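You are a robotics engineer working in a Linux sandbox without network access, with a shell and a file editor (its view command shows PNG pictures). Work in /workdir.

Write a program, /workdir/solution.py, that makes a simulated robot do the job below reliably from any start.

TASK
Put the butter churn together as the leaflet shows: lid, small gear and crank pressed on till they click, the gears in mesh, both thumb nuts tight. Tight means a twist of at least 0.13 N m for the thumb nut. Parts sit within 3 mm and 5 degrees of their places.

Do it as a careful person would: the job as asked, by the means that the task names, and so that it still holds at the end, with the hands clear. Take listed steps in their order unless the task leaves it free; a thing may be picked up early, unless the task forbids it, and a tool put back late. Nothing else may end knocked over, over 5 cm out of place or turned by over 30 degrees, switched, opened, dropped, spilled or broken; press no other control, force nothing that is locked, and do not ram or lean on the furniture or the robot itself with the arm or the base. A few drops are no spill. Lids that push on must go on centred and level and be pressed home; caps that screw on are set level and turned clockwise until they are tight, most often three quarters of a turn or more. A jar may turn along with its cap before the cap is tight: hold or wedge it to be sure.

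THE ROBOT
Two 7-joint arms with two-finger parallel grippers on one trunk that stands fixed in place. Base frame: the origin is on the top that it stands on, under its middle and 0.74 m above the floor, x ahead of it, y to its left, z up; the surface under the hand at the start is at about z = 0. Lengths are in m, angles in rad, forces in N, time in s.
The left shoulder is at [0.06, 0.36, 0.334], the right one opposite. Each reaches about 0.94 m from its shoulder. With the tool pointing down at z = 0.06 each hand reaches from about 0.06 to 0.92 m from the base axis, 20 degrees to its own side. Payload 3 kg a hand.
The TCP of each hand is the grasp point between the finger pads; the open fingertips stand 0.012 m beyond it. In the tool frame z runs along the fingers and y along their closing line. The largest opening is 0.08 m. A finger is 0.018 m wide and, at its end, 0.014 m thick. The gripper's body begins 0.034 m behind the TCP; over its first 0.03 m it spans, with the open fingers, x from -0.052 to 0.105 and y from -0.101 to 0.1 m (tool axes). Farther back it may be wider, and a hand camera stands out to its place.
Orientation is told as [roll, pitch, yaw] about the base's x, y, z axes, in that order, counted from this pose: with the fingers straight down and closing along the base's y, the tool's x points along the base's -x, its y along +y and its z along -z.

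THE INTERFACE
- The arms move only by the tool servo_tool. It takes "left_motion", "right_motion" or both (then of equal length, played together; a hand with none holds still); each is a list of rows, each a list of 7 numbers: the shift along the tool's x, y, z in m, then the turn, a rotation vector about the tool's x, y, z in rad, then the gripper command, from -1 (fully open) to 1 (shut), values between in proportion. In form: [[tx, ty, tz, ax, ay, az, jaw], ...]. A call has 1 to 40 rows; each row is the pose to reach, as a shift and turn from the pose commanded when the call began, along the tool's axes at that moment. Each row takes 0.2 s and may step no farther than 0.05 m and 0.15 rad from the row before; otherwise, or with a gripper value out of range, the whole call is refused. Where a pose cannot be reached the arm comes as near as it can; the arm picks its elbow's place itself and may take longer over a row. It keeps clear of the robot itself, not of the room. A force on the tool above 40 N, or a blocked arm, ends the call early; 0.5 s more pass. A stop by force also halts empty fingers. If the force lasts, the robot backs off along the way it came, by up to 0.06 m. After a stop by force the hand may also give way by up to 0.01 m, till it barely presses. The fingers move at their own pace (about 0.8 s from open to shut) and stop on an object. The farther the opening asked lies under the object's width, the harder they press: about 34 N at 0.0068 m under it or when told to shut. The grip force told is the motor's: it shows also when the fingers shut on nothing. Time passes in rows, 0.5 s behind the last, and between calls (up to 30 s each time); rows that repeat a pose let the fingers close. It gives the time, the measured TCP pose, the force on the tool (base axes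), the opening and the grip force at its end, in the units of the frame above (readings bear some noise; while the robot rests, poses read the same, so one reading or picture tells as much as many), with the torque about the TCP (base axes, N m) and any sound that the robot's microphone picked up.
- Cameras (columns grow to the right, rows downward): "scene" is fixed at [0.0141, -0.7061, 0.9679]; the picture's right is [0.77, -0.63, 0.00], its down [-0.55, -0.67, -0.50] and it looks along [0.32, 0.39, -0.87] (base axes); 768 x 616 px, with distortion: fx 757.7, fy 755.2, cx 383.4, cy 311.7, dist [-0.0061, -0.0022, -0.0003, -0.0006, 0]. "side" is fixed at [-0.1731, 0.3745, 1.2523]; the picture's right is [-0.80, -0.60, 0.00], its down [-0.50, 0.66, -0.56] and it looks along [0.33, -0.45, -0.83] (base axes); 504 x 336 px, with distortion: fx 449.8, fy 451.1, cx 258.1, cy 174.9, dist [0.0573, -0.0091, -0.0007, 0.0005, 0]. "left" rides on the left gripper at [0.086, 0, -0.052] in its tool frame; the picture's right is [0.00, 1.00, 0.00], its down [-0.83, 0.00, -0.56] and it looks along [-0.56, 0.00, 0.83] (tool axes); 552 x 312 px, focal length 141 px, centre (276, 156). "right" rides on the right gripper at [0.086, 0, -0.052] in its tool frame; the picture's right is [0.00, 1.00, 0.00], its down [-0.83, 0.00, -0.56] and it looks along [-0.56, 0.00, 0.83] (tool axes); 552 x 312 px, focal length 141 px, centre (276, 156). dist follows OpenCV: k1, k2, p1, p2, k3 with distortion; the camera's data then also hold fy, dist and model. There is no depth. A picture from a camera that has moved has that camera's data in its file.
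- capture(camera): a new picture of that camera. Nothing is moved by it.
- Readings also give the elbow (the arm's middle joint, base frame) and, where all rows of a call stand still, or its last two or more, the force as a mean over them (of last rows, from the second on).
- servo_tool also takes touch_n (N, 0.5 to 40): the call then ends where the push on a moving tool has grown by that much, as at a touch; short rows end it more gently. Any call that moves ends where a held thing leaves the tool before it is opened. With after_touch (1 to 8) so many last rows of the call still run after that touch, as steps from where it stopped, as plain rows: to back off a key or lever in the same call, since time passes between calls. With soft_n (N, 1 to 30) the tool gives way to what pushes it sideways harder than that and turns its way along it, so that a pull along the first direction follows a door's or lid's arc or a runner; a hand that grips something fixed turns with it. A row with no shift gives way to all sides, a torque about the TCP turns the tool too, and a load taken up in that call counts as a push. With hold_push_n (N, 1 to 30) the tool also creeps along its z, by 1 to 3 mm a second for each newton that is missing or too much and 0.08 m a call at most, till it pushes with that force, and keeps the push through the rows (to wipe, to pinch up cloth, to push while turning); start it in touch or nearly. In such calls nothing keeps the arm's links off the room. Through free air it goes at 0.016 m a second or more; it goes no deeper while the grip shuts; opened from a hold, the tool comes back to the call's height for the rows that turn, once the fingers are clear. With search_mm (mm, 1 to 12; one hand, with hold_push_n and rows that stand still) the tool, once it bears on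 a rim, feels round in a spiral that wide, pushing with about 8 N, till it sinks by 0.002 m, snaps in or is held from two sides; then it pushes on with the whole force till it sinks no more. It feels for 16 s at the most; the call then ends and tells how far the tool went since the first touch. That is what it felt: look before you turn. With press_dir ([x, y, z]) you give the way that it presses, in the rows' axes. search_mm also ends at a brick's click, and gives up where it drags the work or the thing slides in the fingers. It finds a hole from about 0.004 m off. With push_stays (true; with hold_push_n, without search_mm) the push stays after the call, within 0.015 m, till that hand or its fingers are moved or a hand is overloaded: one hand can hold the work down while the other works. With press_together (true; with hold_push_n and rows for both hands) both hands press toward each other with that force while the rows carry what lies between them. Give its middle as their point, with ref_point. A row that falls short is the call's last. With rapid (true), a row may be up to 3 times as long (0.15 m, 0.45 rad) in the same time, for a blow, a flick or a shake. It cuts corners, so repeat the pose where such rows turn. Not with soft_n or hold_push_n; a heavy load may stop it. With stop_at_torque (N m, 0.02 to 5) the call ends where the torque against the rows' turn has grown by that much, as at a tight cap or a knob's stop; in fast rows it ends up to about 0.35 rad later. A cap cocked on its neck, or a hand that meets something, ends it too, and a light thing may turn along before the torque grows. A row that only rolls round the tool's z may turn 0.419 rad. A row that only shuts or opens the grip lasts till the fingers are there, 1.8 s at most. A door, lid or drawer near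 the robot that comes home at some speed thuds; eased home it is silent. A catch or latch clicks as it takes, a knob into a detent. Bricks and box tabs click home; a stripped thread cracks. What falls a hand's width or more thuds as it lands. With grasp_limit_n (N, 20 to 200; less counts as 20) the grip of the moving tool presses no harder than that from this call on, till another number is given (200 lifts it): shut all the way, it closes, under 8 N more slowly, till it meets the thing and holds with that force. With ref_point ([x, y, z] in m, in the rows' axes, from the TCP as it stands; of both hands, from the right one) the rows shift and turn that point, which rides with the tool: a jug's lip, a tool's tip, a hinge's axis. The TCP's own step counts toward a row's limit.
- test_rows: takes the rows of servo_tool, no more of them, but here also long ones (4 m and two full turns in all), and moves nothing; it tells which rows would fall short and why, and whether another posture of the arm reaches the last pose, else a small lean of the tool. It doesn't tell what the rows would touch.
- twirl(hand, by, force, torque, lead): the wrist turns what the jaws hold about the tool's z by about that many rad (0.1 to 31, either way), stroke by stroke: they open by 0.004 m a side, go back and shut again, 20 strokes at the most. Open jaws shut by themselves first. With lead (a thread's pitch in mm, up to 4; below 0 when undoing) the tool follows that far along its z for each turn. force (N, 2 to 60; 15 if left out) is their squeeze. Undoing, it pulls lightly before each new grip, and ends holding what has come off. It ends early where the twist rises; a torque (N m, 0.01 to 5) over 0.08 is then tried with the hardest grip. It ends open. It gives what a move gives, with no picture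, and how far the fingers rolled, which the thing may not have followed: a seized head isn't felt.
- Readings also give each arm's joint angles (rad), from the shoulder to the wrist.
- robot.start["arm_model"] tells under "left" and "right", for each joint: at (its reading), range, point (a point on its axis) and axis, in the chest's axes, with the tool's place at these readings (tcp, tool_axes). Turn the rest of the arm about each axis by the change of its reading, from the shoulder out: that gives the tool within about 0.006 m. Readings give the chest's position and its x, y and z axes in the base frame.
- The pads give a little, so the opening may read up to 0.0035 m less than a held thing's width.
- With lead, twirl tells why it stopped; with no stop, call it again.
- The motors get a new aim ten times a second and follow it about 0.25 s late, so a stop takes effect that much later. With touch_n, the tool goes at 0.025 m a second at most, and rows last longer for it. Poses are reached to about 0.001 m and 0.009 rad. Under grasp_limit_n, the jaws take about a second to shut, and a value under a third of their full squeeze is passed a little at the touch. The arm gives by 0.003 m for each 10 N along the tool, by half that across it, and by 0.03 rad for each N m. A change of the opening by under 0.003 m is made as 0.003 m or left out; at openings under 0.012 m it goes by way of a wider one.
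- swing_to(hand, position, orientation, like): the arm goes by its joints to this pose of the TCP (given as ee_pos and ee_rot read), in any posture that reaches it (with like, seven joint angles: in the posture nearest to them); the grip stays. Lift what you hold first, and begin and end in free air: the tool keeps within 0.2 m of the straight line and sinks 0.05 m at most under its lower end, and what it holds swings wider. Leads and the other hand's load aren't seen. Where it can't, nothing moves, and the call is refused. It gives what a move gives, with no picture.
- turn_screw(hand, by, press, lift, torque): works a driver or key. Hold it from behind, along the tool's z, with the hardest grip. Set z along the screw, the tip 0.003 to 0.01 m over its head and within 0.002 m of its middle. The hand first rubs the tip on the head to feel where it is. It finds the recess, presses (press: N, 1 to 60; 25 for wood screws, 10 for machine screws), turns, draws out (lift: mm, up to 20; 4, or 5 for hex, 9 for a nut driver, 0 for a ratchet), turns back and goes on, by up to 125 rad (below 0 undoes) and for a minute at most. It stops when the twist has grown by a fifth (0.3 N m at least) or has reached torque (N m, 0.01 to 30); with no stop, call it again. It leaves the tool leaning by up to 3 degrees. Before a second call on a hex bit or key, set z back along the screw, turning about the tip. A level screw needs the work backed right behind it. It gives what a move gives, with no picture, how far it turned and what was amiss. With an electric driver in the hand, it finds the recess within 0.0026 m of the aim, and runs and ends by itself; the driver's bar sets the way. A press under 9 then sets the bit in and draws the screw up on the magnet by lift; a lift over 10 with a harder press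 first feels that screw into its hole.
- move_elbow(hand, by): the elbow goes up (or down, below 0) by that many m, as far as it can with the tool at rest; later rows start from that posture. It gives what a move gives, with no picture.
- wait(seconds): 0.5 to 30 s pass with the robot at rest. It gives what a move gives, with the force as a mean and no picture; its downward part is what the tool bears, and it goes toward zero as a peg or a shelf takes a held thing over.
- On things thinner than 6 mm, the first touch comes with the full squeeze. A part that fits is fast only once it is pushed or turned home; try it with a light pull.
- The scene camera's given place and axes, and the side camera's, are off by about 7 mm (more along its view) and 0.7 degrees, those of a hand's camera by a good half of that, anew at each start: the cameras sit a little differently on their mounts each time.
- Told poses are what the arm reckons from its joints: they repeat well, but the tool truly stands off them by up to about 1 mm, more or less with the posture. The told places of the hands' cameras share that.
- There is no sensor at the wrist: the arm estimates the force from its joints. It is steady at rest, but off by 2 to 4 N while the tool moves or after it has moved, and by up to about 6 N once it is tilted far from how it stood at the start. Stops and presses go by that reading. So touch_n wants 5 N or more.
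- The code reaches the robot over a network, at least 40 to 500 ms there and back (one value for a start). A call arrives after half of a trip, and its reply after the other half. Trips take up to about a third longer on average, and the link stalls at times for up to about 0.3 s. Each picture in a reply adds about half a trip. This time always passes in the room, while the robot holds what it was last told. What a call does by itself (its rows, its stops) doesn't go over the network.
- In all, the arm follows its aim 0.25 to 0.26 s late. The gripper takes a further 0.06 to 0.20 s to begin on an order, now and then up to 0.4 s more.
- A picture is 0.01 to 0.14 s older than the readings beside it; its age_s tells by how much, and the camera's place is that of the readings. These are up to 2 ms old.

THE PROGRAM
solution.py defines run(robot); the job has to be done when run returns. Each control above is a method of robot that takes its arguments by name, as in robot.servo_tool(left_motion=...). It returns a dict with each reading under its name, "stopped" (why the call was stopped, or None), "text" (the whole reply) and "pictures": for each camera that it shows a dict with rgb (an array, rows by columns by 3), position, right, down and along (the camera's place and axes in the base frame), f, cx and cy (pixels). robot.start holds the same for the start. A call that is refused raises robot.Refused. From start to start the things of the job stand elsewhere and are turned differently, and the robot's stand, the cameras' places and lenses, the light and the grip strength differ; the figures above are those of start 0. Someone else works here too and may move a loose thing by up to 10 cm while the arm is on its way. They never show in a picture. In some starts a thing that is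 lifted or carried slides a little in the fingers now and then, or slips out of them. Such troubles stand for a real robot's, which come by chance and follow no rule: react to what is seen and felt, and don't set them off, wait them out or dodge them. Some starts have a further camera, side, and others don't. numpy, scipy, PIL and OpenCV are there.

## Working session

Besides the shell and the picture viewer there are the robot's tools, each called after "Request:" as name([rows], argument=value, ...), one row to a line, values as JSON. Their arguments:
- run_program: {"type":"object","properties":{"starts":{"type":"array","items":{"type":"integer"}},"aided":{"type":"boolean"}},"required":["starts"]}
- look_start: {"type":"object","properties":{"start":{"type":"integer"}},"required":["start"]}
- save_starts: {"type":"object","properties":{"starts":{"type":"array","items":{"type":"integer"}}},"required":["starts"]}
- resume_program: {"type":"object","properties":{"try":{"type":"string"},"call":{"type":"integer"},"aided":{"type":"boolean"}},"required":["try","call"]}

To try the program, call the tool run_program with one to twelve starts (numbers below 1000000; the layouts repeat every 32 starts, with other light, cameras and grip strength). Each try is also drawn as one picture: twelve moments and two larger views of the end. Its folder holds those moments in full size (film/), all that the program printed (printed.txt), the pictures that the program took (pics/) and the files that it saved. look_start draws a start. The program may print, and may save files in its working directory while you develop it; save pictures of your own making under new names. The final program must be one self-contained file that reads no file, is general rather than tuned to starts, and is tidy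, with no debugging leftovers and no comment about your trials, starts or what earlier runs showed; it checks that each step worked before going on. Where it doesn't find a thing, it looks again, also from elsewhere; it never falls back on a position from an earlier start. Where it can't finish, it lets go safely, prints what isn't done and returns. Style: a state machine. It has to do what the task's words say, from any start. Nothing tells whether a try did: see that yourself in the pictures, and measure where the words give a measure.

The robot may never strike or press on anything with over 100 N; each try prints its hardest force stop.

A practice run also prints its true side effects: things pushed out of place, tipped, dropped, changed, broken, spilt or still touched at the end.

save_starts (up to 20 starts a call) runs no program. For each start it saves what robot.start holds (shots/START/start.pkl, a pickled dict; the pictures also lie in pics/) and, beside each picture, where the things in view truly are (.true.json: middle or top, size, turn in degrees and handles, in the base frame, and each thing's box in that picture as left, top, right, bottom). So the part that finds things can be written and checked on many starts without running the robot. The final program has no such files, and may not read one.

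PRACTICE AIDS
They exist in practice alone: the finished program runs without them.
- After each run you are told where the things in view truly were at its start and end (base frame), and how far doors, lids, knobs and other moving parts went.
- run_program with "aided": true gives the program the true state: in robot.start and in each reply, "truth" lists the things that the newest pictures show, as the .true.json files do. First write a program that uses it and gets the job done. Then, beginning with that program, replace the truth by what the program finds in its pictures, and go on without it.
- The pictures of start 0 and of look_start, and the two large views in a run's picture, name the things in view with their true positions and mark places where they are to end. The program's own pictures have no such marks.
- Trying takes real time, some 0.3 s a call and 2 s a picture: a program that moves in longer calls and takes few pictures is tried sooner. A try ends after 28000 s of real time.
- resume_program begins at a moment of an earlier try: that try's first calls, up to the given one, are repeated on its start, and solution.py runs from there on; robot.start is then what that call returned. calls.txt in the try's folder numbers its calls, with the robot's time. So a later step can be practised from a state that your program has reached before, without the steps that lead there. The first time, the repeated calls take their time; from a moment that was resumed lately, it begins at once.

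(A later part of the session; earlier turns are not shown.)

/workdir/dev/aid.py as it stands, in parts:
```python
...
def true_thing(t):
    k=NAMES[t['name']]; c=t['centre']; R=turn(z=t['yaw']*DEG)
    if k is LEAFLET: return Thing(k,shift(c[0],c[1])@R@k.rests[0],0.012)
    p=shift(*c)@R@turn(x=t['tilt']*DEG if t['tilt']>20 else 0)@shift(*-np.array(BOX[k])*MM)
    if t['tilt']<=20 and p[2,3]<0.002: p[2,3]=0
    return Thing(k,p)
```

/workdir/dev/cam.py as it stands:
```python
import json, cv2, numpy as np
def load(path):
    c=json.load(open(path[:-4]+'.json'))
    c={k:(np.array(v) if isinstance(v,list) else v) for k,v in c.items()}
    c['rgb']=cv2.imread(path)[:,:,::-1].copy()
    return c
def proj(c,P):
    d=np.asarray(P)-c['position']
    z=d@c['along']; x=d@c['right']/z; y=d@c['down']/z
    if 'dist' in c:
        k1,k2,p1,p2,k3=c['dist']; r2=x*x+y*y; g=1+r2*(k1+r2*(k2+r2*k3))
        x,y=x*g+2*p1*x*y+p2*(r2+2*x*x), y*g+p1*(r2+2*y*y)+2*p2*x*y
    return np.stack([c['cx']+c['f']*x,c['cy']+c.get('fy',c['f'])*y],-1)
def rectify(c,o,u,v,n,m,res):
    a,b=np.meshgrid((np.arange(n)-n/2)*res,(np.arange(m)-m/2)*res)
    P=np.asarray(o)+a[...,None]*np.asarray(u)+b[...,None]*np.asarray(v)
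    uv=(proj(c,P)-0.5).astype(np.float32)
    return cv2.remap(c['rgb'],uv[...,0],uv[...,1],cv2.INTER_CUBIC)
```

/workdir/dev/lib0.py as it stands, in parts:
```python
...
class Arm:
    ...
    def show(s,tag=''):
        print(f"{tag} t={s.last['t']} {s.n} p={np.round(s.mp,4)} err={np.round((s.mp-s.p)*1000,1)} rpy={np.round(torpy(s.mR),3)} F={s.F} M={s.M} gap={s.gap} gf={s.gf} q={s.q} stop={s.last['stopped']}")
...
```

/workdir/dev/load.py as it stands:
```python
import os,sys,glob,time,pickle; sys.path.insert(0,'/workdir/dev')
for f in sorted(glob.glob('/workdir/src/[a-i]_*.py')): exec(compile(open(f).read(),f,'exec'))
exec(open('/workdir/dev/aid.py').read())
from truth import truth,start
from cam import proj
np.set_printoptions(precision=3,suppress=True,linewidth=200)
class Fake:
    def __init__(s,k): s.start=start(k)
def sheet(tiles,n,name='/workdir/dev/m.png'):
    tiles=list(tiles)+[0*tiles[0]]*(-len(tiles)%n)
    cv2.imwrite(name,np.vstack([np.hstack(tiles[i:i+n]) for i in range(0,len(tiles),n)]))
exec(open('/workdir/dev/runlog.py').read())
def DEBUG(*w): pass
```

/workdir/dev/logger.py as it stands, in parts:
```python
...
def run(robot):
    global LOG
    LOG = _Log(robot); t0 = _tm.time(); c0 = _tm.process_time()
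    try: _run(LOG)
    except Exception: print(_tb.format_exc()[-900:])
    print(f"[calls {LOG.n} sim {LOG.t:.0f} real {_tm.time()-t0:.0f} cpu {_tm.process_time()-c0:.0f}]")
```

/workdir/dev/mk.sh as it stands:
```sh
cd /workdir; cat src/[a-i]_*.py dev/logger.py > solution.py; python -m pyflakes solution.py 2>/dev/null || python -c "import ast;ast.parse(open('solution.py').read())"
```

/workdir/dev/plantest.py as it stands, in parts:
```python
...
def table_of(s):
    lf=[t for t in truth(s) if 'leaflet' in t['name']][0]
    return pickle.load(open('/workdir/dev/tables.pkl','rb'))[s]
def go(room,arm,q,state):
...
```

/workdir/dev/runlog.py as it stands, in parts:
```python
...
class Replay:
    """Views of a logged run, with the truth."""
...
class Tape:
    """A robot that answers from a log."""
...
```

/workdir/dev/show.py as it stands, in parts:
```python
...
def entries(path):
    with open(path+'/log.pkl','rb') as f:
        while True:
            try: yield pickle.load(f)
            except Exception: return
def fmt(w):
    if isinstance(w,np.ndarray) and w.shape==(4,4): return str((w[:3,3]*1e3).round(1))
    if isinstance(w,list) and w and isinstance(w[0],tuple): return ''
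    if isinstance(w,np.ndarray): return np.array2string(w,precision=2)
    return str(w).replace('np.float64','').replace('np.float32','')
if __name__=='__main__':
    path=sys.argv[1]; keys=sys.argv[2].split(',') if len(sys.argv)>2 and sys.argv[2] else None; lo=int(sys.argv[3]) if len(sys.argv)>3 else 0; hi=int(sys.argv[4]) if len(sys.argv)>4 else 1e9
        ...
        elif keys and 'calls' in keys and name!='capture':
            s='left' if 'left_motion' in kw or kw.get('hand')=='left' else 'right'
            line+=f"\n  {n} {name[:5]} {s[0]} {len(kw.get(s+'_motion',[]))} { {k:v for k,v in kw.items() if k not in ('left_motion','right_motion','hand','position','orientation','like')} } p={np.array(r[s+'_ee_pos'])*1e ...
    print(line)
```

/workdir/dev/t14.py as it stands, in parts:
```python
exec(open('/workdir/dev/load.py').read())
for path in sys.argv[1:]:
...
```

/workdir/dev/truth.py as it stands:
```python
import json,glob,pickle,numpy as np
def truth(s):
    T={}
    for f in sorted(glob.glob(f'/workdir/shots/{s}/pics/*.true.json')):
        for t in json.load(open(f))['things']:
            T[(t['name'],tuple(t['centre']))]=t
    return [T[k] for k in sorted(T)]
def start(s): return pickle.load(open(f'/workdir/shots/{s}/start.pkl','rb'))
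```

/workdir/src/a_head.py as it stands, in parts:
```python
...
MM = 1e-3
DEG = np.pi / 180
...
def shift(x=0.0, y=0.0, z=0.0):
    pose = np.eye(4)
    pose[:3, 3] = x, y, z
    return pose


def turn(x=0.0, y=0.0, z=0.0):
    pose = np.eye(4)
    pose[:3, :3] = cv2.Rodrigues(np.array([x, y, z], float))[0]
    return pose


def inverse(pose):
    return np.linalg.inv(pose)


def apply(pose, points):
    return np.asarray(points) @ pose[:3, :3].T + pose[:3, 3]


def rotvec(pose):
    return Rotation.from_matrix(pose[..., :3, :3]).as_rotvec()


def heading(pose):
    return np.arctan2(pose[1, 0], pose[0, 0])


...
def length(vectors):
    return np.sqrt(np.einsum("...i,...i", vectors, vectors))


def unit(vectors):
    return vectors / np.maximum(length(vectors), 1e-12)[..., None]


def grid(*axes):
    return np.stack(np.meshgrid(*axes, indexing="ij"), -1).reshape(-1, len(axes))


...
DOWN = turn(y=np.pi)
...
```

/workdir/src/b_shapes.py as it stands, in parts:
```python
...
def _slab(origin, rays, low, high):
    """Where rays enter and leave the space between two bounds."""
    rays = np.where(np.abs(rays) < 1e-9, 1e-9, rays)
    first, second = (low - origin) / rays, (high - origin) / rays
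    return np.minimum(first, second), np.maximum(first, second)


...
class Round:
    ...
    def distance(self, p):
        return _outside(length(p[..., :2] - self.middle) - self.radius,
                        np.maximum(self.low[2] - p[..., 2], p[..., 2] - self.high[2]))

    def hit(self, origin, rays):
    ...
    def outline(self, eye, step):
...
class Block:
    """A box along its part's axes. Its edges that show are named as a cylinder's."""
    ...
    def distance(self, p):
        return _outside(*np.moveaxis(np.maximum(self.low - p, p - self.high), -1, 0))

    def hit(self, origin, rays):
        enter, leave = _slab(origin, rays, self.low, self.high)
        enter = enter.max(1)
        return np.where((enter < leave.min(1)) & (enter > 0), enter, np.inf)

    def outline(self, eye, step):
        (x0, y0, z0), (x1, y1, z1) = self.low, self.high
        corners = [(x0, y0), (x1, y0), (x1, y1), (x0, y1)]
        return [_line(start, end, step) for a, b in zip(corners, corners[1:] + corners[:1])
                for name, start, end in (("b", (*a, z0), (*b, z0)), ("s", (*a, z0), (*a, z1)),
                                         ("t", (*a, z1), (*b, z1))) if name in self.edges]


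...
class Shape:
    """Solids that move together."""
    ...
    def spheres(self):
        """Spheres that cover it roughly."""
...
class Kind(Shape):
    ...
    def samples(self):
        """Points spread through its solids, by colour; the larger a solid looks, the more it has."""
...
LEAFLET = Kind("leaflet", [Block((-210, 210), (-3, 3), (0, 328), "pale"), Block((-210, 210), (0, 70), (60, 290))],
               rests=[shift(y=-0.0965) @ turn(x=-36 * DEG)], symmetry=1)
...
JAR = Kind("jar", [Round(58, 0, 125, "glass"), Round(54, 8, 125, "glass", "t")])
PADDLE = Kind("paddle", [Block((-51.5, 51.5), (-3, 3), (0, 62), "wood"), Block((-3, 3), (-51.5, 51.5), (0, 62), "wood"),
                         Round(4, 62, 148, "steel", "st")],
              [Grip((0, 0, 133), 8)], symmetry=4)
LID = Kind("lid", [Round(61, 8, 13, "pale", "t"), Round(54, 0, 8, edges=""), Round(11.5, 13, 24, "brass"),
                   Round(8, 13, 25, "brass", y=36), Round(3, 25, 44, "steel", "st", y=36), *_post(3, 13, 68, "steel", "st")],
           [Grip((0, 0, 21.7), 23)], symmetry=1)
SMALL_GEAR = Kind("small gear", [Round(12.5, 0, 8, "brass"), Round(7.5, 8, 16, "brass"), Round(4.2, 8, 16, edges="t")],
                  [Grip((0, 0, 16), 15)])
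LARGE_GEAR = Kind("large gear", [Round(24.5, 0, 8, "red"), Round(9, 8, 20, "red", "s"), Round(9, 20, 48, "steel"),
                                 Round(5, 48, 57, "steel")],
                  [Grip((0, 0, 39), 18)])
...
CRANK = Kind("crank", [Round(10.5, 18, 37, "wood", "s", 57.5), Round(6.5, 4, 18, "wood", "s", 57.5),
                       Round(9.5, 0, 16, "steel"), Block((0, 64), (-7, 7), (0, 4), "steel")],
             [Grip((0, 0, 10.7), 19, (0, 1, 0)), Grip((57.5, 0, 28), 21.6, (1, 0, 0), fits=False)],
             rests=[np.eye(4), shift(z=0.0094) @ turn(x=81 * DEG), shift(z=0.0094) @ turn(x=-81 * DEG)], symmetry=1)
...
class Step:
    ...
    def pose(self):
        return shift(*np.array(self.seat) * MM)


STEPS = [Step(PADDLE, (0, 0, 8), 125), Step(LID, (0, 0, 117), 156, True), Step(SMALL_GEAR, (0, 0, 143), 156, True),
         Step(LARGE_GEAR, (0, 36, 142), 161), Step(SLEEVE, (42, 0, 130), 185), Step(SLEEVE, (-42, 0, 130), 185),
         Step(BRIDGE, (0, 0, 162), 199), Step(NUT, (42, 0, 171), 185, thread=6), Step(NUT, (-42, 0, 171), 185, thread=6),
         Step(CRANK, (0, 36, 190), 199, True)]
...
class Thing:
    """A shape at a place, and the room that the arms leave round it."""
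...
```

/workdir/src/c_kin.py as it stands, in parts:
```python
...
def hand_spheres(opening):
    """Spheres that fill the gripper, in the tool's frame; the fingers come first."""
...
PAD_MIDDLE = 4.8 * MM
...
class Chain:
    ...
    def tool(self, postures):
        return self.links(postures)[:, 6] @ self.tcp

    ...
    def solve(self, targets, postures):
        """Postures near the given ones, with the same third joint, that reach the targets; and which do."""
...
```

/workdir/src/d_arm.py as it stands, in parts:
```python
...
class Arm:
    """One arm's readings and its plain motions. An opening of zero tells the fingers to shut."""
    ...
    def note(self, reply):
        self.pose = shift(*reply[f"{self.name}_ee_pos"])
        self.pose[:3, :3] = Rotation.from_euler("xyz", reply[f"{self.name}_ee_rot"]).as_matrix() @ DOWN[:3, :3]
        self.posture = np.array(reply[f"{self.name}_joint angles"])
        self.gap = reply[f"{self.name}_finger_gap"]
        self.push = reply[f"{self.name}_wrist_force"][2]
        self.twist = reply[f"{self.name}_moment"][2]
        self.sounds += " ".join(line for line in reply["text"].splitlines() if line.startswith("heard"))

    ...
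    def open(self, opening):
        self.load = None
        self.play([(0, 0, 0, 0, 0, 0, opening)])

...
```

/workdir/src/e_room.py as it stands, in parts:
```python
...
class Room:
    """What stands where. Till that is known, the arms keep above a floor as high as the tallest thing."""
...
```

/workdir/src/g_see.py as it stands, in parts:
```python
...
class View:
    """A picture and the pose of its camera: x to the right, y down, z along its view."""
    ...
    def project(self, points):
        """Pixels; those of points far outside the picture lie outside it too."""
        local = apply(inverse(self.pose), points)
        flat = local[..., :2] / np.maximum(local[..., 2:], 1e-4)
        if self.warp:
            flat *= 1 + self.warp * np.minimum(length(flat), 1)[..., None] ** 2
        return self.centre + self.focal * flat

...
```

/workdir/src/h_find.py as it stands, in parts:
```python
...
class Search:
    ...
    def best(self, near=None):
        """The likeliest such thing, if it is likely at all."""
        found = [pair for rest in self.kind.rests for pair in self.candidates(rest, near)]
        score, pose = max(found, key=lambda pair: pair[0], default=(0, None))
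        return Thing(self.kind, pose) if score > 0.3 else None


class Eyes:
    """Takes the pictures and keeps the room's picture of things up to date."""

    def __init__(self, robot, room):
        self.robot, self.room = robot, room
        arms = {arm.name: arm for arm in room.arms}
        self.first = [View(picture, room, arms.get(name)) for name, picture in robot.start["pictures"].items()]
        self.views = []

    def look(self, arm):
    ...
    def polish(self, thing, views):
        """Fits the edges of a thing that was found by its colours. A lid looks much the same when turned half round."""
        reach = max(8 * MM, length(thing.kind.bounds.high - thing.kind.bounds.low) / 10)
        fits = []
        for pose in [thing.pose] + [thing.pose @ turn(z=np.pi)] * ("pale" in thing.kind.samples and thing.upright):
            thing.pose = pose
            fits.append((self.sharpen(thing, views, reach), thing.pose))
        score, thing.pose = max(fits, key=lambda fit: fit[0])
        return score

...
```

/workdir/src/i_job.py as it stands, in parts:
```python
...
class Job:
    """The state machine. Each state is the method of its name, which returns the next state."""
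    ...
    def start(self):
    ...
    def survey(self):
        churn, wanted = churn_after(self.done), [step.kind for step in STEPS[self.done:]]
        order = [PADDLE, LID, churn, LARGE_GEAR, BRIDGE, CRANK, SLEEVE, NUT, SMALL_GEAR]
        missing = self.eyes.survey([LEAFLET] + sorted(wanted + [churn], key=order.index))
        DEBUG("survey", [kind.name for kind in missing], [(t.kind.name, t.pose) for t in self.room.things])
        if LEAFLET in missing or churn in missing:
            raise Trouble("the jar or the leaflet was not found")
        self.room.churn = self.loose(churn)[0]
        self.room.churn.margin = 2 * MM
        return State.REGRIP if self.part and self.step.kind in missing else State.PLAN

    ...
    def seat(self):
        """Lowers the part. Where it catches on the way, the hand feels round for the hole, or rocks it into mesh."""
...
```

```bash
cd /workdir && export OMP_NUM_THREADS=1 && sed -i 's/\* ("pale" in thing.kind.samples and thing.upright)/* bool("pale" in thing.kind.samples and thing.upright)/' src/h_find.py && sed -i 's/print(_tb.format_exc()\[-900:\])/print("CRASH", [(f.name, f.lineno) for f in _tb.extract_tb(__import__("sys").exc_info()[2])][-3:], _tb.format_exc().splitlines()[-1][:200])/' dev/logger.py && python - <<'E'
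import pickle,sys
sys.path.insert(0,'/workdir/dev')
from show import entries
for n,name,kw,r in entries('/workdir/runs/020_start60'):
    if name=='swing_to' and n>8: print(r['text'][:1500]); print(list(r)); break
E
cat > dev/sim.py <<'E'
exec(open('/workdir/dev/load.py').read())
import show
RGB={'pale':(200,190,185),'steel':(170,170,175),'wood':(205,155,105),'brass':(190,135,35),'red':(165,25,30),'green':(60,90,65),'black':(22,24,28),None:(150,140,120)}
class Sim:
    class Refused(Exception): pass
    def __init__(s,k,events=()):
        s.start=dict(start(k)); s.A={n:Arm(s,n) for n in ('left','right')}; s.T=[true_thing(t) for t in truth(k)]; s.t=0; s.n=0; s.events=dict(events); s.lifts=0
        cx,cy,yaw,hx,hy=pickle.load(open('/workdir/dev/tables.pkl','rb'))[k]; s.table=Thing(Shape(Block((-hx/MM,hx/MM),(-hy/MM,hy/MM),(-30,0))),shift(cx,cy)@turn(z=yaw))
        s.seat={n:inverse(a.pose)@View(s.start['pictures'][n],Room(list(s.A.values())),a).told for n,a in s.A.items()}; s.held={n:None for n in s.A}; s.on=[]; s.prog={}; s.jar=[t for t in s.T if t.kind is JAR][0]; s.heard=''; s.tw=0; s.warned=set()
        for a in s.A.values(): a.pose=a.chain.tool(a.posture)[0]
    def reply(s,stopped=None):
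        s.n+=1; r={'stopped':stopped,'text':s.heard,'t':s.t}; s.heard=''
        for n,a in s.A.items(): r.update({n+'_ee_pos':a.pose[:3,3],n+'_ee_rot':Rotation.from_matrix((a.pose@DOWN)[:3,:3]).as_euler('xyz'),n+'_joint angles':a.posture,n+'_finger_gap':a.gap,n+'_wrist_force':[0,0,0],n+'_moment':[0,0,s.tw]})
        s.tw=0; return r
    def put(s,n,q):
        a=s.A[n]; a.posture=q; a.pose=a.chain.tool(q)[0]; h=s.held[n]
        if h: h[0].pose=a.pose@h[1]
        c,r=a.chain.spheres(q,hand_spheres(a.gap))
        for t in s.T:
            d=(t.kind.distance(t.pose,c[0],0.1)-r).min()
            if not(h and h[0] is t) and d<-0.003 and t not in s.warned: s.warned.add(t); print(f' [HIT {t.kind.name} {d*1e3:.0f} c{s.n}]',end='')
    def swing_to(s,hand,like,**k):
        a=s.A[hand]; s.t+=0.7+np.abs(like-a.posture).max()/0.7
        for q in np.linspace(a.posture,like,8): s.put(hand,q)
        h=s.held[hand]
        if h and s.events.get(s.lifts):
            ev=s.events.pop(s.lifts); print(f' [{ev[0]} {h[0].kind.name}]',end='')
            if ev[0]=='drop':
                h[0].pose=shift(*h[2][:2,3]+(0.015,0.01))@turn(z=1.0)@h[0].kind.rests[min(ev[1],len(h[0].kind.rests)-1)]; s.held[hand]=None; a.gap=0
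            if ev[0]=='slide': s.held[hand]=(h[0],shift(ev[1],0,ev[2])@h[1],h[2]); s.put(hand,a.posture)
        return s.reply()
    def support(s,th):
        p=th.pose[:3,3]; d=length(p[:2]-s.jar.pose[:2,3])
        if d>0.06 and th.kind is not CRANK or d>0.045: return p[2]-min((apply(th.pose,v)[:,2].min() for v in th.kind.samples.values()))+0.002 if not th.upright else 0,None
        st=STEPS[len([t for t in s.on if t is not th])]; lid=[t for t in s.T if t.kind is LID][0]; base=shift(*s.jar.pose[:3,3])@turn(z=heading(lid.pose))
        e=length((base@st.pose())[:2,3]-p[:2])
        return ((st.seat[2]+st.thread*(1-min(s.prog.get(th,0),38)/38))*MM,st) if e<0.002 else (st.entry*MM,None)
    def servo_tool(s,touch_n=None,stop_at_torque=None,**k):
        n='left' if 'left_motion' in k else 'right'; a=s.A[n]; P=a.pose; last=np.zeros(6); rows=k[n+'_motion']; s.t+=0.7
        assert 1<=len(rows)<=40
        for row in map(np.array,rows):
            d=row[:6]-last; last=row[:6]; s.t+=0.2
            assert length(d[:3])<=0.05 and length(d[3:])<=(0.419 if length(d[:5])<1e-9 else 0.15),d
            T=P@shift(*row[:3])@turn(*row[3:6]); h=s.held[n]; stop=None; want=(1-row[6])*0.04
            if h and want>a.gap:
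                z,st=s.support(h[0]); s.held[n]=None
                if st: s.on+=[h[0]]*(h[0] not in s.on)
                else: h[0].pose=shift(*h[0].pose[:2,3])@turn(z=heading(h[0].pose))@(np.eye(4) if h[0].pose[2,2]>0.85 else h[0].kind.rests[1])
                h=None
            if not h:
                a.gap=want
                for t in s.T:
                    for g in getattr(t.kind,'grips',()):
                        off=apply(inverse(a.pose)@t.pose,np.array(g.point)*MM)-(0,0,PAD_MIDDLE)
                        if want<g.width*MM and length(off)<0.009 and (g.across is None or abs((a.pose[:3,1]@t.pose[:3,:3])@g.across)>0.9):
                            a.gap=g.width*MM; s.held[n]=(t,shift(y=-off[1])@inverse(a.pose)@t.pose,t.pose); s.lifts+=t not in s.on
            elif T[2,3]<a.pose[2,3]+1e-4:
                z,st=s.support(h[0]); foot=(T@h[1])[2,3]
                if foot<z:
                    T=shift(z=z-foot)@T; stop='touch' if touch_n else None
                    if st and st.clicks and (touch_n or 0)>20: s.heard='heard: snap'
                if st and st.thread and d[5]>0:
                    s.prog[h[0]]=s.prog.get(h[0],0)+d[5]
                    if s.prog[h[0]]>38: s.tw=0.25; stop='torque' if stop_at_torque else None
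            q,ok=a.chain.solve(T[None],a.posture)
            if ok[0] and abs(q[0,6]-a.posture[6])<1: s.put(n,q[0])
            if stop: return s.reply(stop)
        return s.reply()
    def capture(s,camera):
        a=s.A[camera]; C=a.pose@s.seat[camera]; p=dict(s.start['pictures'][camera]); o=C[:3,3]; s.t+=0.3
        p.update(position=o,right=C[:3,0],down=C[:3,1],along=C[:3,2])
        px=grid(np.arange(312)+.5,np.arange(552)+.5)[:,::-1]; rays=unit(np.c_[(px-(p['cx'],p['cy']))/p['f'],np.ones(len(px))]@C[:3,:3].T)
        im=np.where(np.isfinite(s.table.kind.hit(s.table.pose,o,rays))[:,None],(110,135,160),(150,100,60)).astype(float); best=np.full(len(px),np.inf); glass=[]
        for th in s.T:
            oo=apply(inverse(th.pose),o); rr=rays@th.pose[:3,:3]; e,l=_slab(oo,rr,th.kind.bounds.low,th.kind.bounds.high); idx=np.flatnonzero(e.max(1)<=l.min(1))
            for j,so in enumerate(th.kind.solids):
                d=so.hit(oo,rr[idx])-(1e-5 if so.colour is None else 0)
                if so.colour=='glass': glass.append((idx,d)); continue
                k=d<best[idx]; top=(oo+rr[idx[k]]*d[k,None])[:,2]>so.high[2]-1e-4; best[idx[k]]=d[k]
                im[idx[k]]=np.where(top,1,0.7 if th.kind is not LEAFLET else 1)[:,None]*(1-0.08*(j%3))*RGB[so.colour]*(0.3 if so.colour is None else 1)
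        for idx,d in glass: im[idx[d<best[idx]]]*=(0.9,0.955,0.9)
        p['rgb']=np.uint8(np.clip(cv2.GaussianBlur(im.reshape(312,552,3),(0,0),0.6),0,255)); s.n+=1; s.last=p['rgb']
        return {'pictures':{camera:p}}
Eyes.calibrate=lambda *a,**k:None
if __name__=='__main__':
  for k in map(int,sys.argv[1].split(',')):
    rb=Sim(k,eval(sys.argv[2]) if len(sys.argv)>2 else ()); t0=time.time(); print(k,end=': ')
    def DEBUG(*w):
        if os.environ.get('V') and (w[0] in os.environ['V'].split(',') or os.environ['V']=='1'): print(' '.join(show.fmt(x) for x in w if not isinstance(x,View)),end='; ',flush=True)
    try: run(rb)
    finally: cv2.imwrite('/workdir/dev/m.png',rb.last[...,::-1])
    print(f'   calls {rb.n} sim {rb.t:.0f} cpu {time.time()-t0:.0f}',flush=True)
E
V=state timeout 550 python dev/sim.py 28 2>&1 | tail -12 | cut -c1-2500
```

```text
t: 15.0
left_ee_pos: [0.4418, 0.7421, 0.6202]
left_ee_rot: [0.0, 0.002, 2.354]
left_wrist_force: [-0.4, 0.1, 0.6]
left_moment: [0.07, -0.09, -0.15]
left_finger_gap: 0.0799
left_grip_force: 0.1
left_joint angles: [-0.616, 0.073, -0.183, 1.222, 0.016, 1.847, 1.559]
left_elbow: [0.1362, 0.4319, 0.6429]
right_ee_pos: [0.3545, -0.19, 0.32]
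right_ee_rot: [0.002, -0.002, 0.522]
right_wrist_force: [-0.1, -0.6, -0.8]
right_moment: [0.14, -0.12, -0.03]
right_finger_gap: 0.0799
right_grip_force: 0.1
right_joint angles: [0.515, -0.651, 0.007, 2.714, 0.009, 1.077, -0.005]
right_elbow: [-0.0497, -0.4209, 0.6351]
chest position: [-0.0001, 0.0002, 0.3339]
chest axes: [[1.0, 0.0, 0.0], [0.0, 1.0, 0.0], [0.0, 0.0, 1.0]]
['stopped', 'text', 't', 'left_ee_pos', 'left_ee_rot', 'left_wrist_force', 'left_moment', 'left_finger_gap', 'left_grip_force', 'left_joint angles', 'left_elbow', 'right_ee_pos', 'right_ee_rot', 'right_wrist_force', 'right_moment', 'right_finger_gap', 'right_grip_force', 'right_joint angles', 'right_elbow', 'chest position', 'chest axes', 'truth', 'pictures']
28: state START 0; state SURVEY 0; state PLAN 0; state PICK 0; state STAGE 0; state PLAN 0; state PICK 0; state AIM 0; state SEAT 0; state CHECK 0; state PLAN 1; state PICK 1; state AIM 1; state SEAT 1; state PRESS 1; state CHECK 1; state PLAN 2; state PICK 2; state AIM 2; state SEAT 2; state PRESS 2; state CHECK 2; state PLAN 3; state PICK 3; state AIM 3; state SEAT 3; state CHECK 3; state PLAN 4; state PICK 4; state AIM 4; state SEAT 4; state CHECK 4; state PLAN 5; state PICK 5; state AIM 5; state SEAT 5; state CHECK 5; state PLAN 6; state PICK 6; state STAGE 6; state PLAN 6; state PICK 6; state STAGE 6; state PLAN 6; state PICK 6; state AIM 6; state SEAT 6; state CHECK 6; state PLAN 7; state PICK 7; state AIM 7; state SEAT 7; state TIGHTEN 7; state CHECK 7; state PLAN 8; state PICK 8; state AIM 8; state SEAT 8; state TIGHTEN 8; state CHECK 8; state PLAN 9; state PICK 9; state STAGE 9; state PLAN 9; state PICK 9; state AIM 9; state SEAT 9; state PRESS 9; state CHECK 9; state PLAN 10; state FINISH 10; The butter churn is put together.
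   calls 418 sim 594 cpu 77
```

```bash
cd /workdir && sed -i 's/if line.startswith("heard"))/if "heard" in line)/' src/d_arm.py && bash dev/mk.sh
```

```text
(no output)
```

Request:
run_program(starts=[60,37,51], aided=true)

```text
start 60: the program ran to its end; ended at 1330 s after 679 calls; force stops 0; side effects: none; picture: runs/021_start60/film.png
truly, at the start (base frame, m): butter churn jar middle [0.237, -0.006, 0.063], turned -173.0 degrees; maple paddle middle [0.312, 0.494, 0.074], turned 115.0 degrees; large gear middle [0.494, 0.283, 0.029], turned 149.0 degrees; gear bridge middle [0.21, -0.154, 0.005], turned -66.0 degrees; black sleeve middle [0.488, 0.05, 0.016], turned -161.0 degrees; black sleeve middle [0.102, 0.024, 0.016], turned -124.0 degrees; butter churn lid middle [0.406, -0.167, 0.034], turned -61.0 degrees; small gear middle [0.379, 0.205, 0.008], turned 114.0 degrees; thumb nut middle [0.298, -0.294, 0.007], turned 51.0 degrees; thumb nut middle [0.23, -0.285, 0.007], turned 145.0 degrees; butter churn crank middle [0.376, 0.013, 0.012], turned 56.0 degrees; butter churn leaflet middle [0.643, -0.007, 0.133], turned -89.0 degrees
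truly, at the end (base frame, m): butter churn jar middle [0.237, -0.005, 0.063], turned -173.0 degrees; maple paddle middle [0.237, -0.005, 0.082], turned 65.0 degrees; large gear middle [0.273, -0.008, 0.171], turned 66.0 degrees; gear bridge middle [0.21, -0.154, 0.005], turned -66.0 degrees; black sleeve middle [0.488, 0.05, 0.016], turned -161.0 degrees; black sleeve middle [0.102, 0.024, 0.016], turned -124.0 degrees; butter churn lid middle [0.237, -0.005, 0.151], turned -95.0 degrees; small gear middle [0.237, -0.005, 0.151], turned 100.0 degrees; thumb nut middle [0.298, -0.294, 0.007], turned 51.0 degrees; thumb nut middle [0.23, -0.285, 0.007], turned 145.0 degrees; butter churn crank middle [0.376, 0.013, 0.012], turned 56.0 degrees
pick: the sleeve is not to be seen where it was
check: the paddle sits -5 mm too high
check: the paddle sits -5 mm too high
check: the paddle sits -6 mm too high
check: the paddle sits -5 mm too high
check: the large gear sits -5 mm too high
Not done: large gear, sleeve, sleeve, bridge, thumb nut, thumb nut, crank
[calls 679 sim 1330 real 2661 cpu 249]

start 37: the program ran to its end; ended at 643 s after 284 calls; force stops 0; side effects: butter dasher is still touched; picture: runs/021_start37/film.png
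truly, at the start (base frame, m): butter churn jar middle [0.407, 0.064, 0.063], turned -89.0 degrees; maple paddle middle [0.569, 0.386, 0.074], turned 27.0 degrees; large gear middle [0.215, -0.001, 0.029], turned -126.0 degrees; gear bridge middle [0.334, -0.079, 0.005], turned -99.0 degrees; black sleeve middle [0.508, 0.196, 0.016], turned 23.0 degrees; black sleeve middle [0.349, 0.488, 0.016], turned 116.0 degrees; butter churn lid middle [0.46, -0.142, 0.034], turned 82.0 degrees; small gear middle [0.246, 0.066, 0.008], turned -179.0 degrees; thumb nut middle [0.503, 0.024, 0.007], turned -111.0 degrees; thumb nut middle [0.453, -0.242, 0.007], turned 11.0 degrees; butter churn crank middle [0.298, -0.214, 0.012], turned 24.0 degrees; butter churn leaflet middle [0.668, 0.061, 0.133], turned -91.0 degrees
truly, at the end (base frame, m): butter churn jar middle [0.407, 0.064, 0.063], turned -89.0 degrees; maple paddle middle [0.44, 0.743, 0.556], turned 1.0 degrees; large gear middle [0.215, -0.001, 0.029], turned -126.0 degrees; gear bridge middle [0.334, -0.079, 0.005], turned -99.0 degrees; black sleeve middle [0.508, 0.196, 0.016], turned 23.0 degrees; black sleeve middle [0.349, 0.488, 0.016], turned 116.0 degrees; butter churn lid middle [0.46, -0.142, 0.034], turned 82.0 degrees; small gear middle [0.246, 0.066, 0.008], turned -179.0 degrees; thumb nut middle [0.503, 0.024, 0.007], turned -111.0 degrees; thumb nut middle [0.453, -0.242, 0.007], turned 11.0 degrees; butter churn crank middle [0.298, -0.214, 0.012], turned 24.0 degrees
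check: the paddle sits -5 mm too high
check: the paddle sits -3 mm too high
check: the paddle sits -5 mm too high
stage: there is no place to stand the paddle
Not done: paddle, lid, small gear, large gear, sleeve, sleeve, bridge, thumb nut, thumb nut, crank
[calls 284 sim 643 real 1739 cpu 545]

start 51: the program ran to its end; ended at 951 s after 460 calls; force stops 0; side effects: none; picture: runs/021_start51/film.png
truly, at the start (base frame, m): butter churn jar middle [0.414, 0.015, 0.063], turned 6.0 degrees; maple paddle middle [0.265, 0.018, 0.074], turned -176.0 degrees; large gear middle [0.331, 0.407, 0.029], turned -98.0 degrees; gear bridge middle [0.223, -0.169, 0.005], turned -80.0 degrees; black sleeve middle [0.131, 0.18, 0.016], turned -42.0 degrees; black sleeve middle [0.46, 0.117, 0.016], turned -52.0 degrees; butter churn lid middle [0.385, -0.208, 0.034], turned -85.0 degrees; small gear middle [0.356, 0.198, 0.008], turned -58.0 degrees; thumb nut middle [0.332, -0.375, 0.007], turned 32.0 degrees; thumb nut middle [0.116, -0.217, 0.007], turned 53.0 degrees; butter churn crank middle [0.427, -0.362, 0.012], turned -42.0 degrees; butter churn leaflet middle [0.613, -0.022, 0.133], turned -88.0 degrees
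truly, at the end (base frame, m): butter churn jar middle [0.414, 0.015, 0.063], turned 6.0 degrees; maple paddle middle [0.414, 0.014, 0.082], turned -164.0 degrees; large gear middle [0.331, 0.407, 0.029], turned -98.0 degrees; gear bridge middle [0.223, -0.169, 0.005], turned -80.0 degrees; black sleeve middle [0.131, 0.18, 0.016], turned -42.0 degrees; black sleeve middle [0.46, 0.117, 0.016], turned -52.0 degrees; butter churn lid middle [0.414, 0.015, 0.151], turned -70.0 degrees; small gear middle [0.356, 0.198, 0.008], turned -58.0 degrees; thumb nut middle [0.332, -0.375, 0.007], turned 32.0 degrees; thumb nut middle [0.116, -0.217, 0.007], turned 53.0 degrees; butter churn crank middle [0.427, -0.362, 0.012], turned -42.0 degrees
check: the paddle sits -4 mm too high
check: the lid sits -3 mm too high
plan: no arm can take the lid
plan: no arm can take the lid
plan: no arm can take the lid
plan: no arm can take the lid
plan: no arm can take the lid
plan: no arm can take the lid
plan: no arm can take the lid
plan: no arm can take the lid
plan: no arm can take the lid
plan: no arm can take the lid
Not done: lid, small gear, large gear, sleeve, sleeve, bridge, thumb nut, thumb nut, crank
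[calls 460 sim 951 real 1836 cpu 249]
```

```bash
cd /workdir && python dev/show.py runs/021_start60 "" | sed 's/locate/loc/g' | cut -c1-900 | tail -22
```

```text
 <PLAN0 c97 t175> <PICK c97 t175> loc paddle [(1.47)] [422.3 582.6   0. ]; loc paddle [(1.33)] [423.7 583.6   0. ]; take 7.9 [ -0.2   0.  137.7]; <AIM c107 t206> hold 1.2 1.39 [-0.2  0.1  0. ] [-0.3  0.1  3.8] [ 0. -2.  1.]; loc churn [(0.95)] [236.3  -6.4   0. ]; hold 1.4 1.44 [0.1 0.  0. ] [-1.1 -0.   2.9] [ 0. -0.  0.]; loc churn [(0.85)] [236.7  -6.2   0. ]; aim [ 0.4 -0.3 -0.2]; <SEAT c115 t219> seat paddle False -2.9 6; <CHECK c116 t228> height 1.36 [-0.4 -0.3 -4.8];
 <RECOVER c121 t233>
 <SURVEY c123 t235> survey [] ;
 <PLAN0 c154 t292> <PICK c154 t292> loc paddle [(1.52)] [235.4  -6.9   0. ]; loc paddle [(1.38)] [234.9  -6.    0. ]; take 7.9 [ 34.9  -0.6 135.1]; <STAGE c165 t324> hold 1.33 1.35 [-1.2  0.7  0. ] [ 0.4  0.8 -0.5] [ 0. -1.  0.]; hold 1.24 1.25 [-0.2 -0.8  0. ] [ 0.7 -0.8 -0.3] [ 0. -1.  1.]; loc paddle [(1.36)] [433. 573.   0.];
 <PLAN0 c176 t344> <PICK c176 t344> loc paddle [(1.56)] [433.2 573.6   0. ]; loc paddle [(1.42)] [434.2 574.    0. ]; take 7.9 [  0.6   0.4 137.5]; <AIM c189 t362> hold 1.25 1.46 [0.5 0.3 0. ] [-0.3  0.3  4.3] [ 0. -1. -0.]; loc churn [(0.94)] [240.1  -7.2   0. ]; hold 1.48 1.5 [0.2 0.1 0. ] [-1.1  0.1  2. ] [ 0.  0. -0.]; loc churn [(0.86)] [236.5  -6.6   0. ]; aim [-3.3  0.5  0.2]; hold 1.52 1.55 [-0.1  0.   0. ] [-1.   0.   1.4] [ 0. -0. -0.]; loc churn [(0.91)] [236.7  -6.5   0. ]; aim [ 0.2  0.5 -0.4]; <SEAT c203 t382> seat paddle False -3.6 2; <CHECK c204 t391> height 1.35 [ 0.7 -0.  -4.8];
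 <RECOVER c208 t396>
 <SURVEY c210 t398> survey [] ;
 <PLAN0 c240 t456> <PICK c240 t456> loc paddle [(1.56)] [235.6  -7.2   0. ]; loc paddle [(1.47)] [234.5  -6.    0. ]; take 7.9 [ 34.2  -0.  135.5]; <STAGE c251 t482> hold 1.32 1.34 [-1.   0.6  0. ] [ 1.2  0.6 -1.5] [ 0. -1. -0.]; hold 1.22 1.24 [-1.4 -0.9  0. ] [ 0.  -1.1 -0.9] [ 0. -1. -1.]; loc paddle [(1.4)] [433.6 572.8   0. ];
 <PLAN0 c262 t503> <PICK c262 t503> loc paddle [(1.59)] [434.  572.7   0. ]; loc paddle [(1.33)] [434.8 573.4   0. ]; take 7.9 [  0.9  -0.3 137.7]; <AIM c275 t521> hold 1.07 1.22 [0.9 0.8 0. ] [0.8 0.8 4. ] [ 0. -2.  0.]; loc churn [(0.97)] [236.2  -7.5   0. ]; hold 1.2 1.21 [-0.3  0.   0. ] [-0.8 -0.1  1.6] [ 0. -0.  0.]; loc churn [(0.94)] [236.   -6.8   0. ]; aim [-0.   0.2 -0.4]; <SEAT c284 t535> seat paddle False -2.8 3; <CHECK c285 t544> height 1.16 [ 0.3  0.4 -6.1];
 <RECOVER c289 t548>
 <SURVEY c291 t551> survey [] ;
 <PLAN0 c321 t610> <PICK c321 t610> loc paddle [(1.52)] [234.2  -6.8   0. ]; loc paddle [(1.44)] [233.1  -6.5   0. ]; take 7.9 [ 34.3  -0.3 134.8]; <STAGE c334 t639> hold 1.3 1.31 [-0.7  0.7  0. ] [ 0.3  0.7 -0.8] [ 0. -1.  0.]; hold 1.18 1.19 [ 0.1 -0.6  0. ] [ 0.6 -0.5  0.2] [ 0. -1. -0.]; loc paddle [(1.33)] [433.5 572.1   0. ];
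 <PLAN0 c345 t658> <PICK c345 t658> loc paddle [(1.52)] [433.8 572.2   0. ]; loc paddle [(1.33)] [434.8 572.9   0. ]; take 7.9 [  0.5   0.  137.2]; <AIM c356 t673> hold 1.09 1.28 [0.3 1.2 0. ] [-0.4  1.   5.6] [ 0. -2. -0.]; loc churn [(0.98)] [236.5  -7.8   0. ]; hold 1.26 1.27 [-0.7  0.3  0. ] [-1.6  0.3  0.2] [ 0.  1. -0.]; loc churn [(0.97)] [236.1  -7.4   0. ]; aim [0.3 0.  0.4]; <SEAT c365 t688> seat paddle False -5.3 1; <CHECK c366 t696> height 1.07 [ 0.3  0.  -5.3];
 <RECOVER c370 t701>
 <SURVEY c372 t703> survey [] ;
 <PLAN0 c402 t762> <PICK c402 t762> loc paddle [(1.51)] [236.1  -6.8   0. ]; loc paddle [(1.36)] [235.1  -6.2   0. ]; take 7.9 [ 35.    0.9 135.7]; <STAGE c415 t791> hold 1.22 1.3 [-1.1  0.6  0. ] [ 1.9  0.6 -4.7] [ 0. -1.  0.]; hold 1.14 1.15 [-0.2 -1.1  0. ] [-0.1 -1.  -0.7] [0. 0. 0.]; loc paddle [(1.42)] [432.9 573.7   0. ];
 <PLAN0 c426 t810> <PICK c426 t810> loc paddle [(1.62)] [433.2 573.9   0. ]; loc paddle [(1.41)] [433.8 574.2   0. ]; take 7.9 [ -0.9  -0.9 137.9]; <AIM c439 t828> hold 1.08 1.23 [1.  1.3 0. ] [1.4 1.3 2.2] [ 0. -1.  0.]; loc churn [(1.02)] [236.   -8.1   0. ]; hold 1.03 1.18 [0.  0.2 0. ] [0.7 0.1 2. ] [ 0. -1.  0.]; loc churn [(0.9)] [235.7  -7.3   0. ]; aim [0.2 1.  0.3]; <SEAT c447 t841> seat paddle True 0.2 1; <CHECK c448 t850> height 1.09 [-0.2 -0.  -2.7];
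 <PLAN1 c452 t855> <PICK c452 t855> loc lid [(1.93)] [ 405.7 -168.7    0. ]; loc lid [(1.52), (1.39)] [ 405.7 -168.3    0. ]; take 22.4 [ 0.2 -0.  26.4]; <AIM c465 t874> hold 1.03 1.36 [-0.3  0.3  0. ] [-0.8  0.3  2. ] [ 0. -0.  3.]; loc churn [(1.03)] [236.1  -6.9   0. ]; hold 1.35 1.25 [0.  0.6 0. ] [-1.3  0.7  0.2] [0. 1. 2.]; loc churn [(1.06)] [236.  -7.   0.]; aim [ 0.3  0.1 -0.2]; <SEAT c473 t886> seat lid True -0.6 0; <PRESS c474 t890> press -2.5 0 heard: snap; <CHECK c475 t894> height 1.52 [-0.4 -0.2 -2.7];
 <PLAN2 c479 t898> <PICK c479 t898> loc small gear [(1.4)] [379.3 204.9   0. ]; loc small gear [(1.16)] [377.8 203.2   0. ]; gearlike small gear 0.23; take 14.9 [ 0.3 -0.  20.6]; <AIM c493 t927> hold 0.81 0.84 [1.4 0.  0. ] [-0.5  0.   1.6] [0. 1. 0.]; loc churn [(1.32)] [236.7  -5.3   0. ]; hold 0.79 0.8 [0.2 0.3 0. ] [-0.9  0.3  0.8] [0. 3. 0.]; loc churn [(1.22)] [236.   -5.5   0. ]; aim [ 0.1 -0.6 -0.8]; <SEAT c503 t940> seat small gear True 12.6 1; seat small gear True 0.6 -1; <PRESS c506 t949> press 0.3 4 ; press -0.9 2 heard: snap; <CHECK c508 t955> height 0.77 [-0.1  0.  -1.6];
 <PLAN3 c512 t960> <PICK c512 t960> loc large gear [(1.43)] [494.5 282.7   0. ]; loc large gear [(1.11)] [493.1 280.4   0. ]; take 17.2 [ 0.8 -0.  44. ]; <AIM c523 t978> hold 0.9 0.96 [-0.4  0.5  0. ] [-0.4  0.5  1.7] [ 0. -3.  0.]; loc churn [(1.22)] [237.8  -4.4   0. ]; hold 0.91 0.91 [-0.9  0.6  0. ] [-0.5  0.6 -0.4] [0. 0. 0.]; loc churn [(1.14)] [238.  -4.   0.]; aim [-1.3  0.2 -0. ]; <SEAT c530 t988> seat large gear True 18.0 1; seat large gear True 0.0 0; <CHECK c533 t996> height 1.02 [ 0.1 -0.2 -4.7];
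 <RECOVER c537 t1000>
 <SURVEY c539 t1003> survey ['large gear'] ; <REGRIP c677 t1292> <FINISH c677 t1292>
```

```bash
cd /workdir && export OMP_NUM_THREADS=1 && cat > dev/ds.py <<'E'
exec(open('/workdir/dev/load.py').read())
import show
def dataset(path):
    """Replay with calibrated mounts; each view has .state, .done and .things (true)."""
    R=Replay(path); notes=[(e[0],e[3]) for e in R.log if e[1]=='note']
    ms=[w for n,w in notes if w[1]=='mounts']
    if not ms:
        job=Job(Tape(path)); job.start(); job.survey(); ms=[(0,0,[a.mount for a in job.room.arms])]
    for a,m in zip(R.arms,ms[0][2]): a.mount=m
    for v in R.views:
        v.state,v.done=[w[2:4] for n,w in notes if w[1]=='state' and n<v.n][-1]; v.things=[true_thing(t) for t in v.truth or []]; v.load=[]
    return R
def overlay(v,things,centre,half=60,z=5):
    c=np.clip(v.project(centre),half,v.size-half).astype(int)-half
    im=cv2.resize(v.rgb[c[1]:c[1]+2*half,c[0]:c[0]+2*half,::-1],None,fx=z,fy=z,interpolation=cv2.INTER_CUBIC)
    for t in things:
        for p in (v.project(outline(v,t,[o for o in things if o is not t])[:,:3])-c)*z: cv2.circle(im,(int(p[0]),int(p[1])),1,(255,0,255),-1)
    return im
E
sed -i 's/        DEBUG("survey", \[kind.name/        DEBUG("mounts", [arm.mount for arm in self.room.arms])\n        DEBUG("survey", [kind.name/' src/i_job.py
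sed -i "s/    if isinstance(w,list) and w and isinstance(w\[0\],tuple): return ''/    if isinstance(w,list) and w and isinstance(w[0],(tuple,np.ndarray)): return ''/" dev/show.py
cat > dev/t15.py <<'E'
exec(open('/workdir/dev/ds.py').read())
R=dataset('runs/021_start60'); V={v.n:v for v in R.views}; print([(a.name,(a.mount[:3,3]*1e3).round(1),(rotvec(a.mount)/DEG).round(2)) for a in R.arms]); print([(v.n,v.state) for v in R.views if v.n>445 and v.n<540])
tiles=[]
for kind,st,done,k,half in ((LARGE_GEAR,'PICK',3,-1,30),(LARGE_GEAR,'AIM',3,-1,60),(LARGE_GEAR,'CHECK',3,0,60),(SMALL_GEAR,'CHECK',2,0,60),(LID,'PICK',1,-1,75),(PADDLE,'CHECK',0,0,60)):
    v=[v for v in R.views if v.state==st and v.done==done][k]; t=[t for t in v.things if t.kind is kind][0]
    tiles.append(overlay(v,[o for o in v.things if o.kind is not LEAFLET],t.pose[:3,3]+(0,0,0.02),half,300//half))
sheet(tiles,3)
E
python dev/t15.py
```

```text
[('left', array([-2.1,  3.8,  4.7]), array([-0.1,  0.1, -0.2])), ('right', array([ 6.2,  1.3, -7.5]), array([ 0.2, -0.2,  0.1]))]
[(446, 'AIM'), (451, 'CHECK'), (457, 'PICK'), (459, 'PICK'), (469, 'AIM'), (471, 'AIM'), (478, 'CHECK'), (486, 'PICK'), (488, 'PICK'), (496, 'AIM'), (500, 'AIM'), (511, 'CHECK'), (517, 'PICK'), (519, 'PICK'), (527, 'AIM'), (529, 'AIM'), (536, 'CHECK')]
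```

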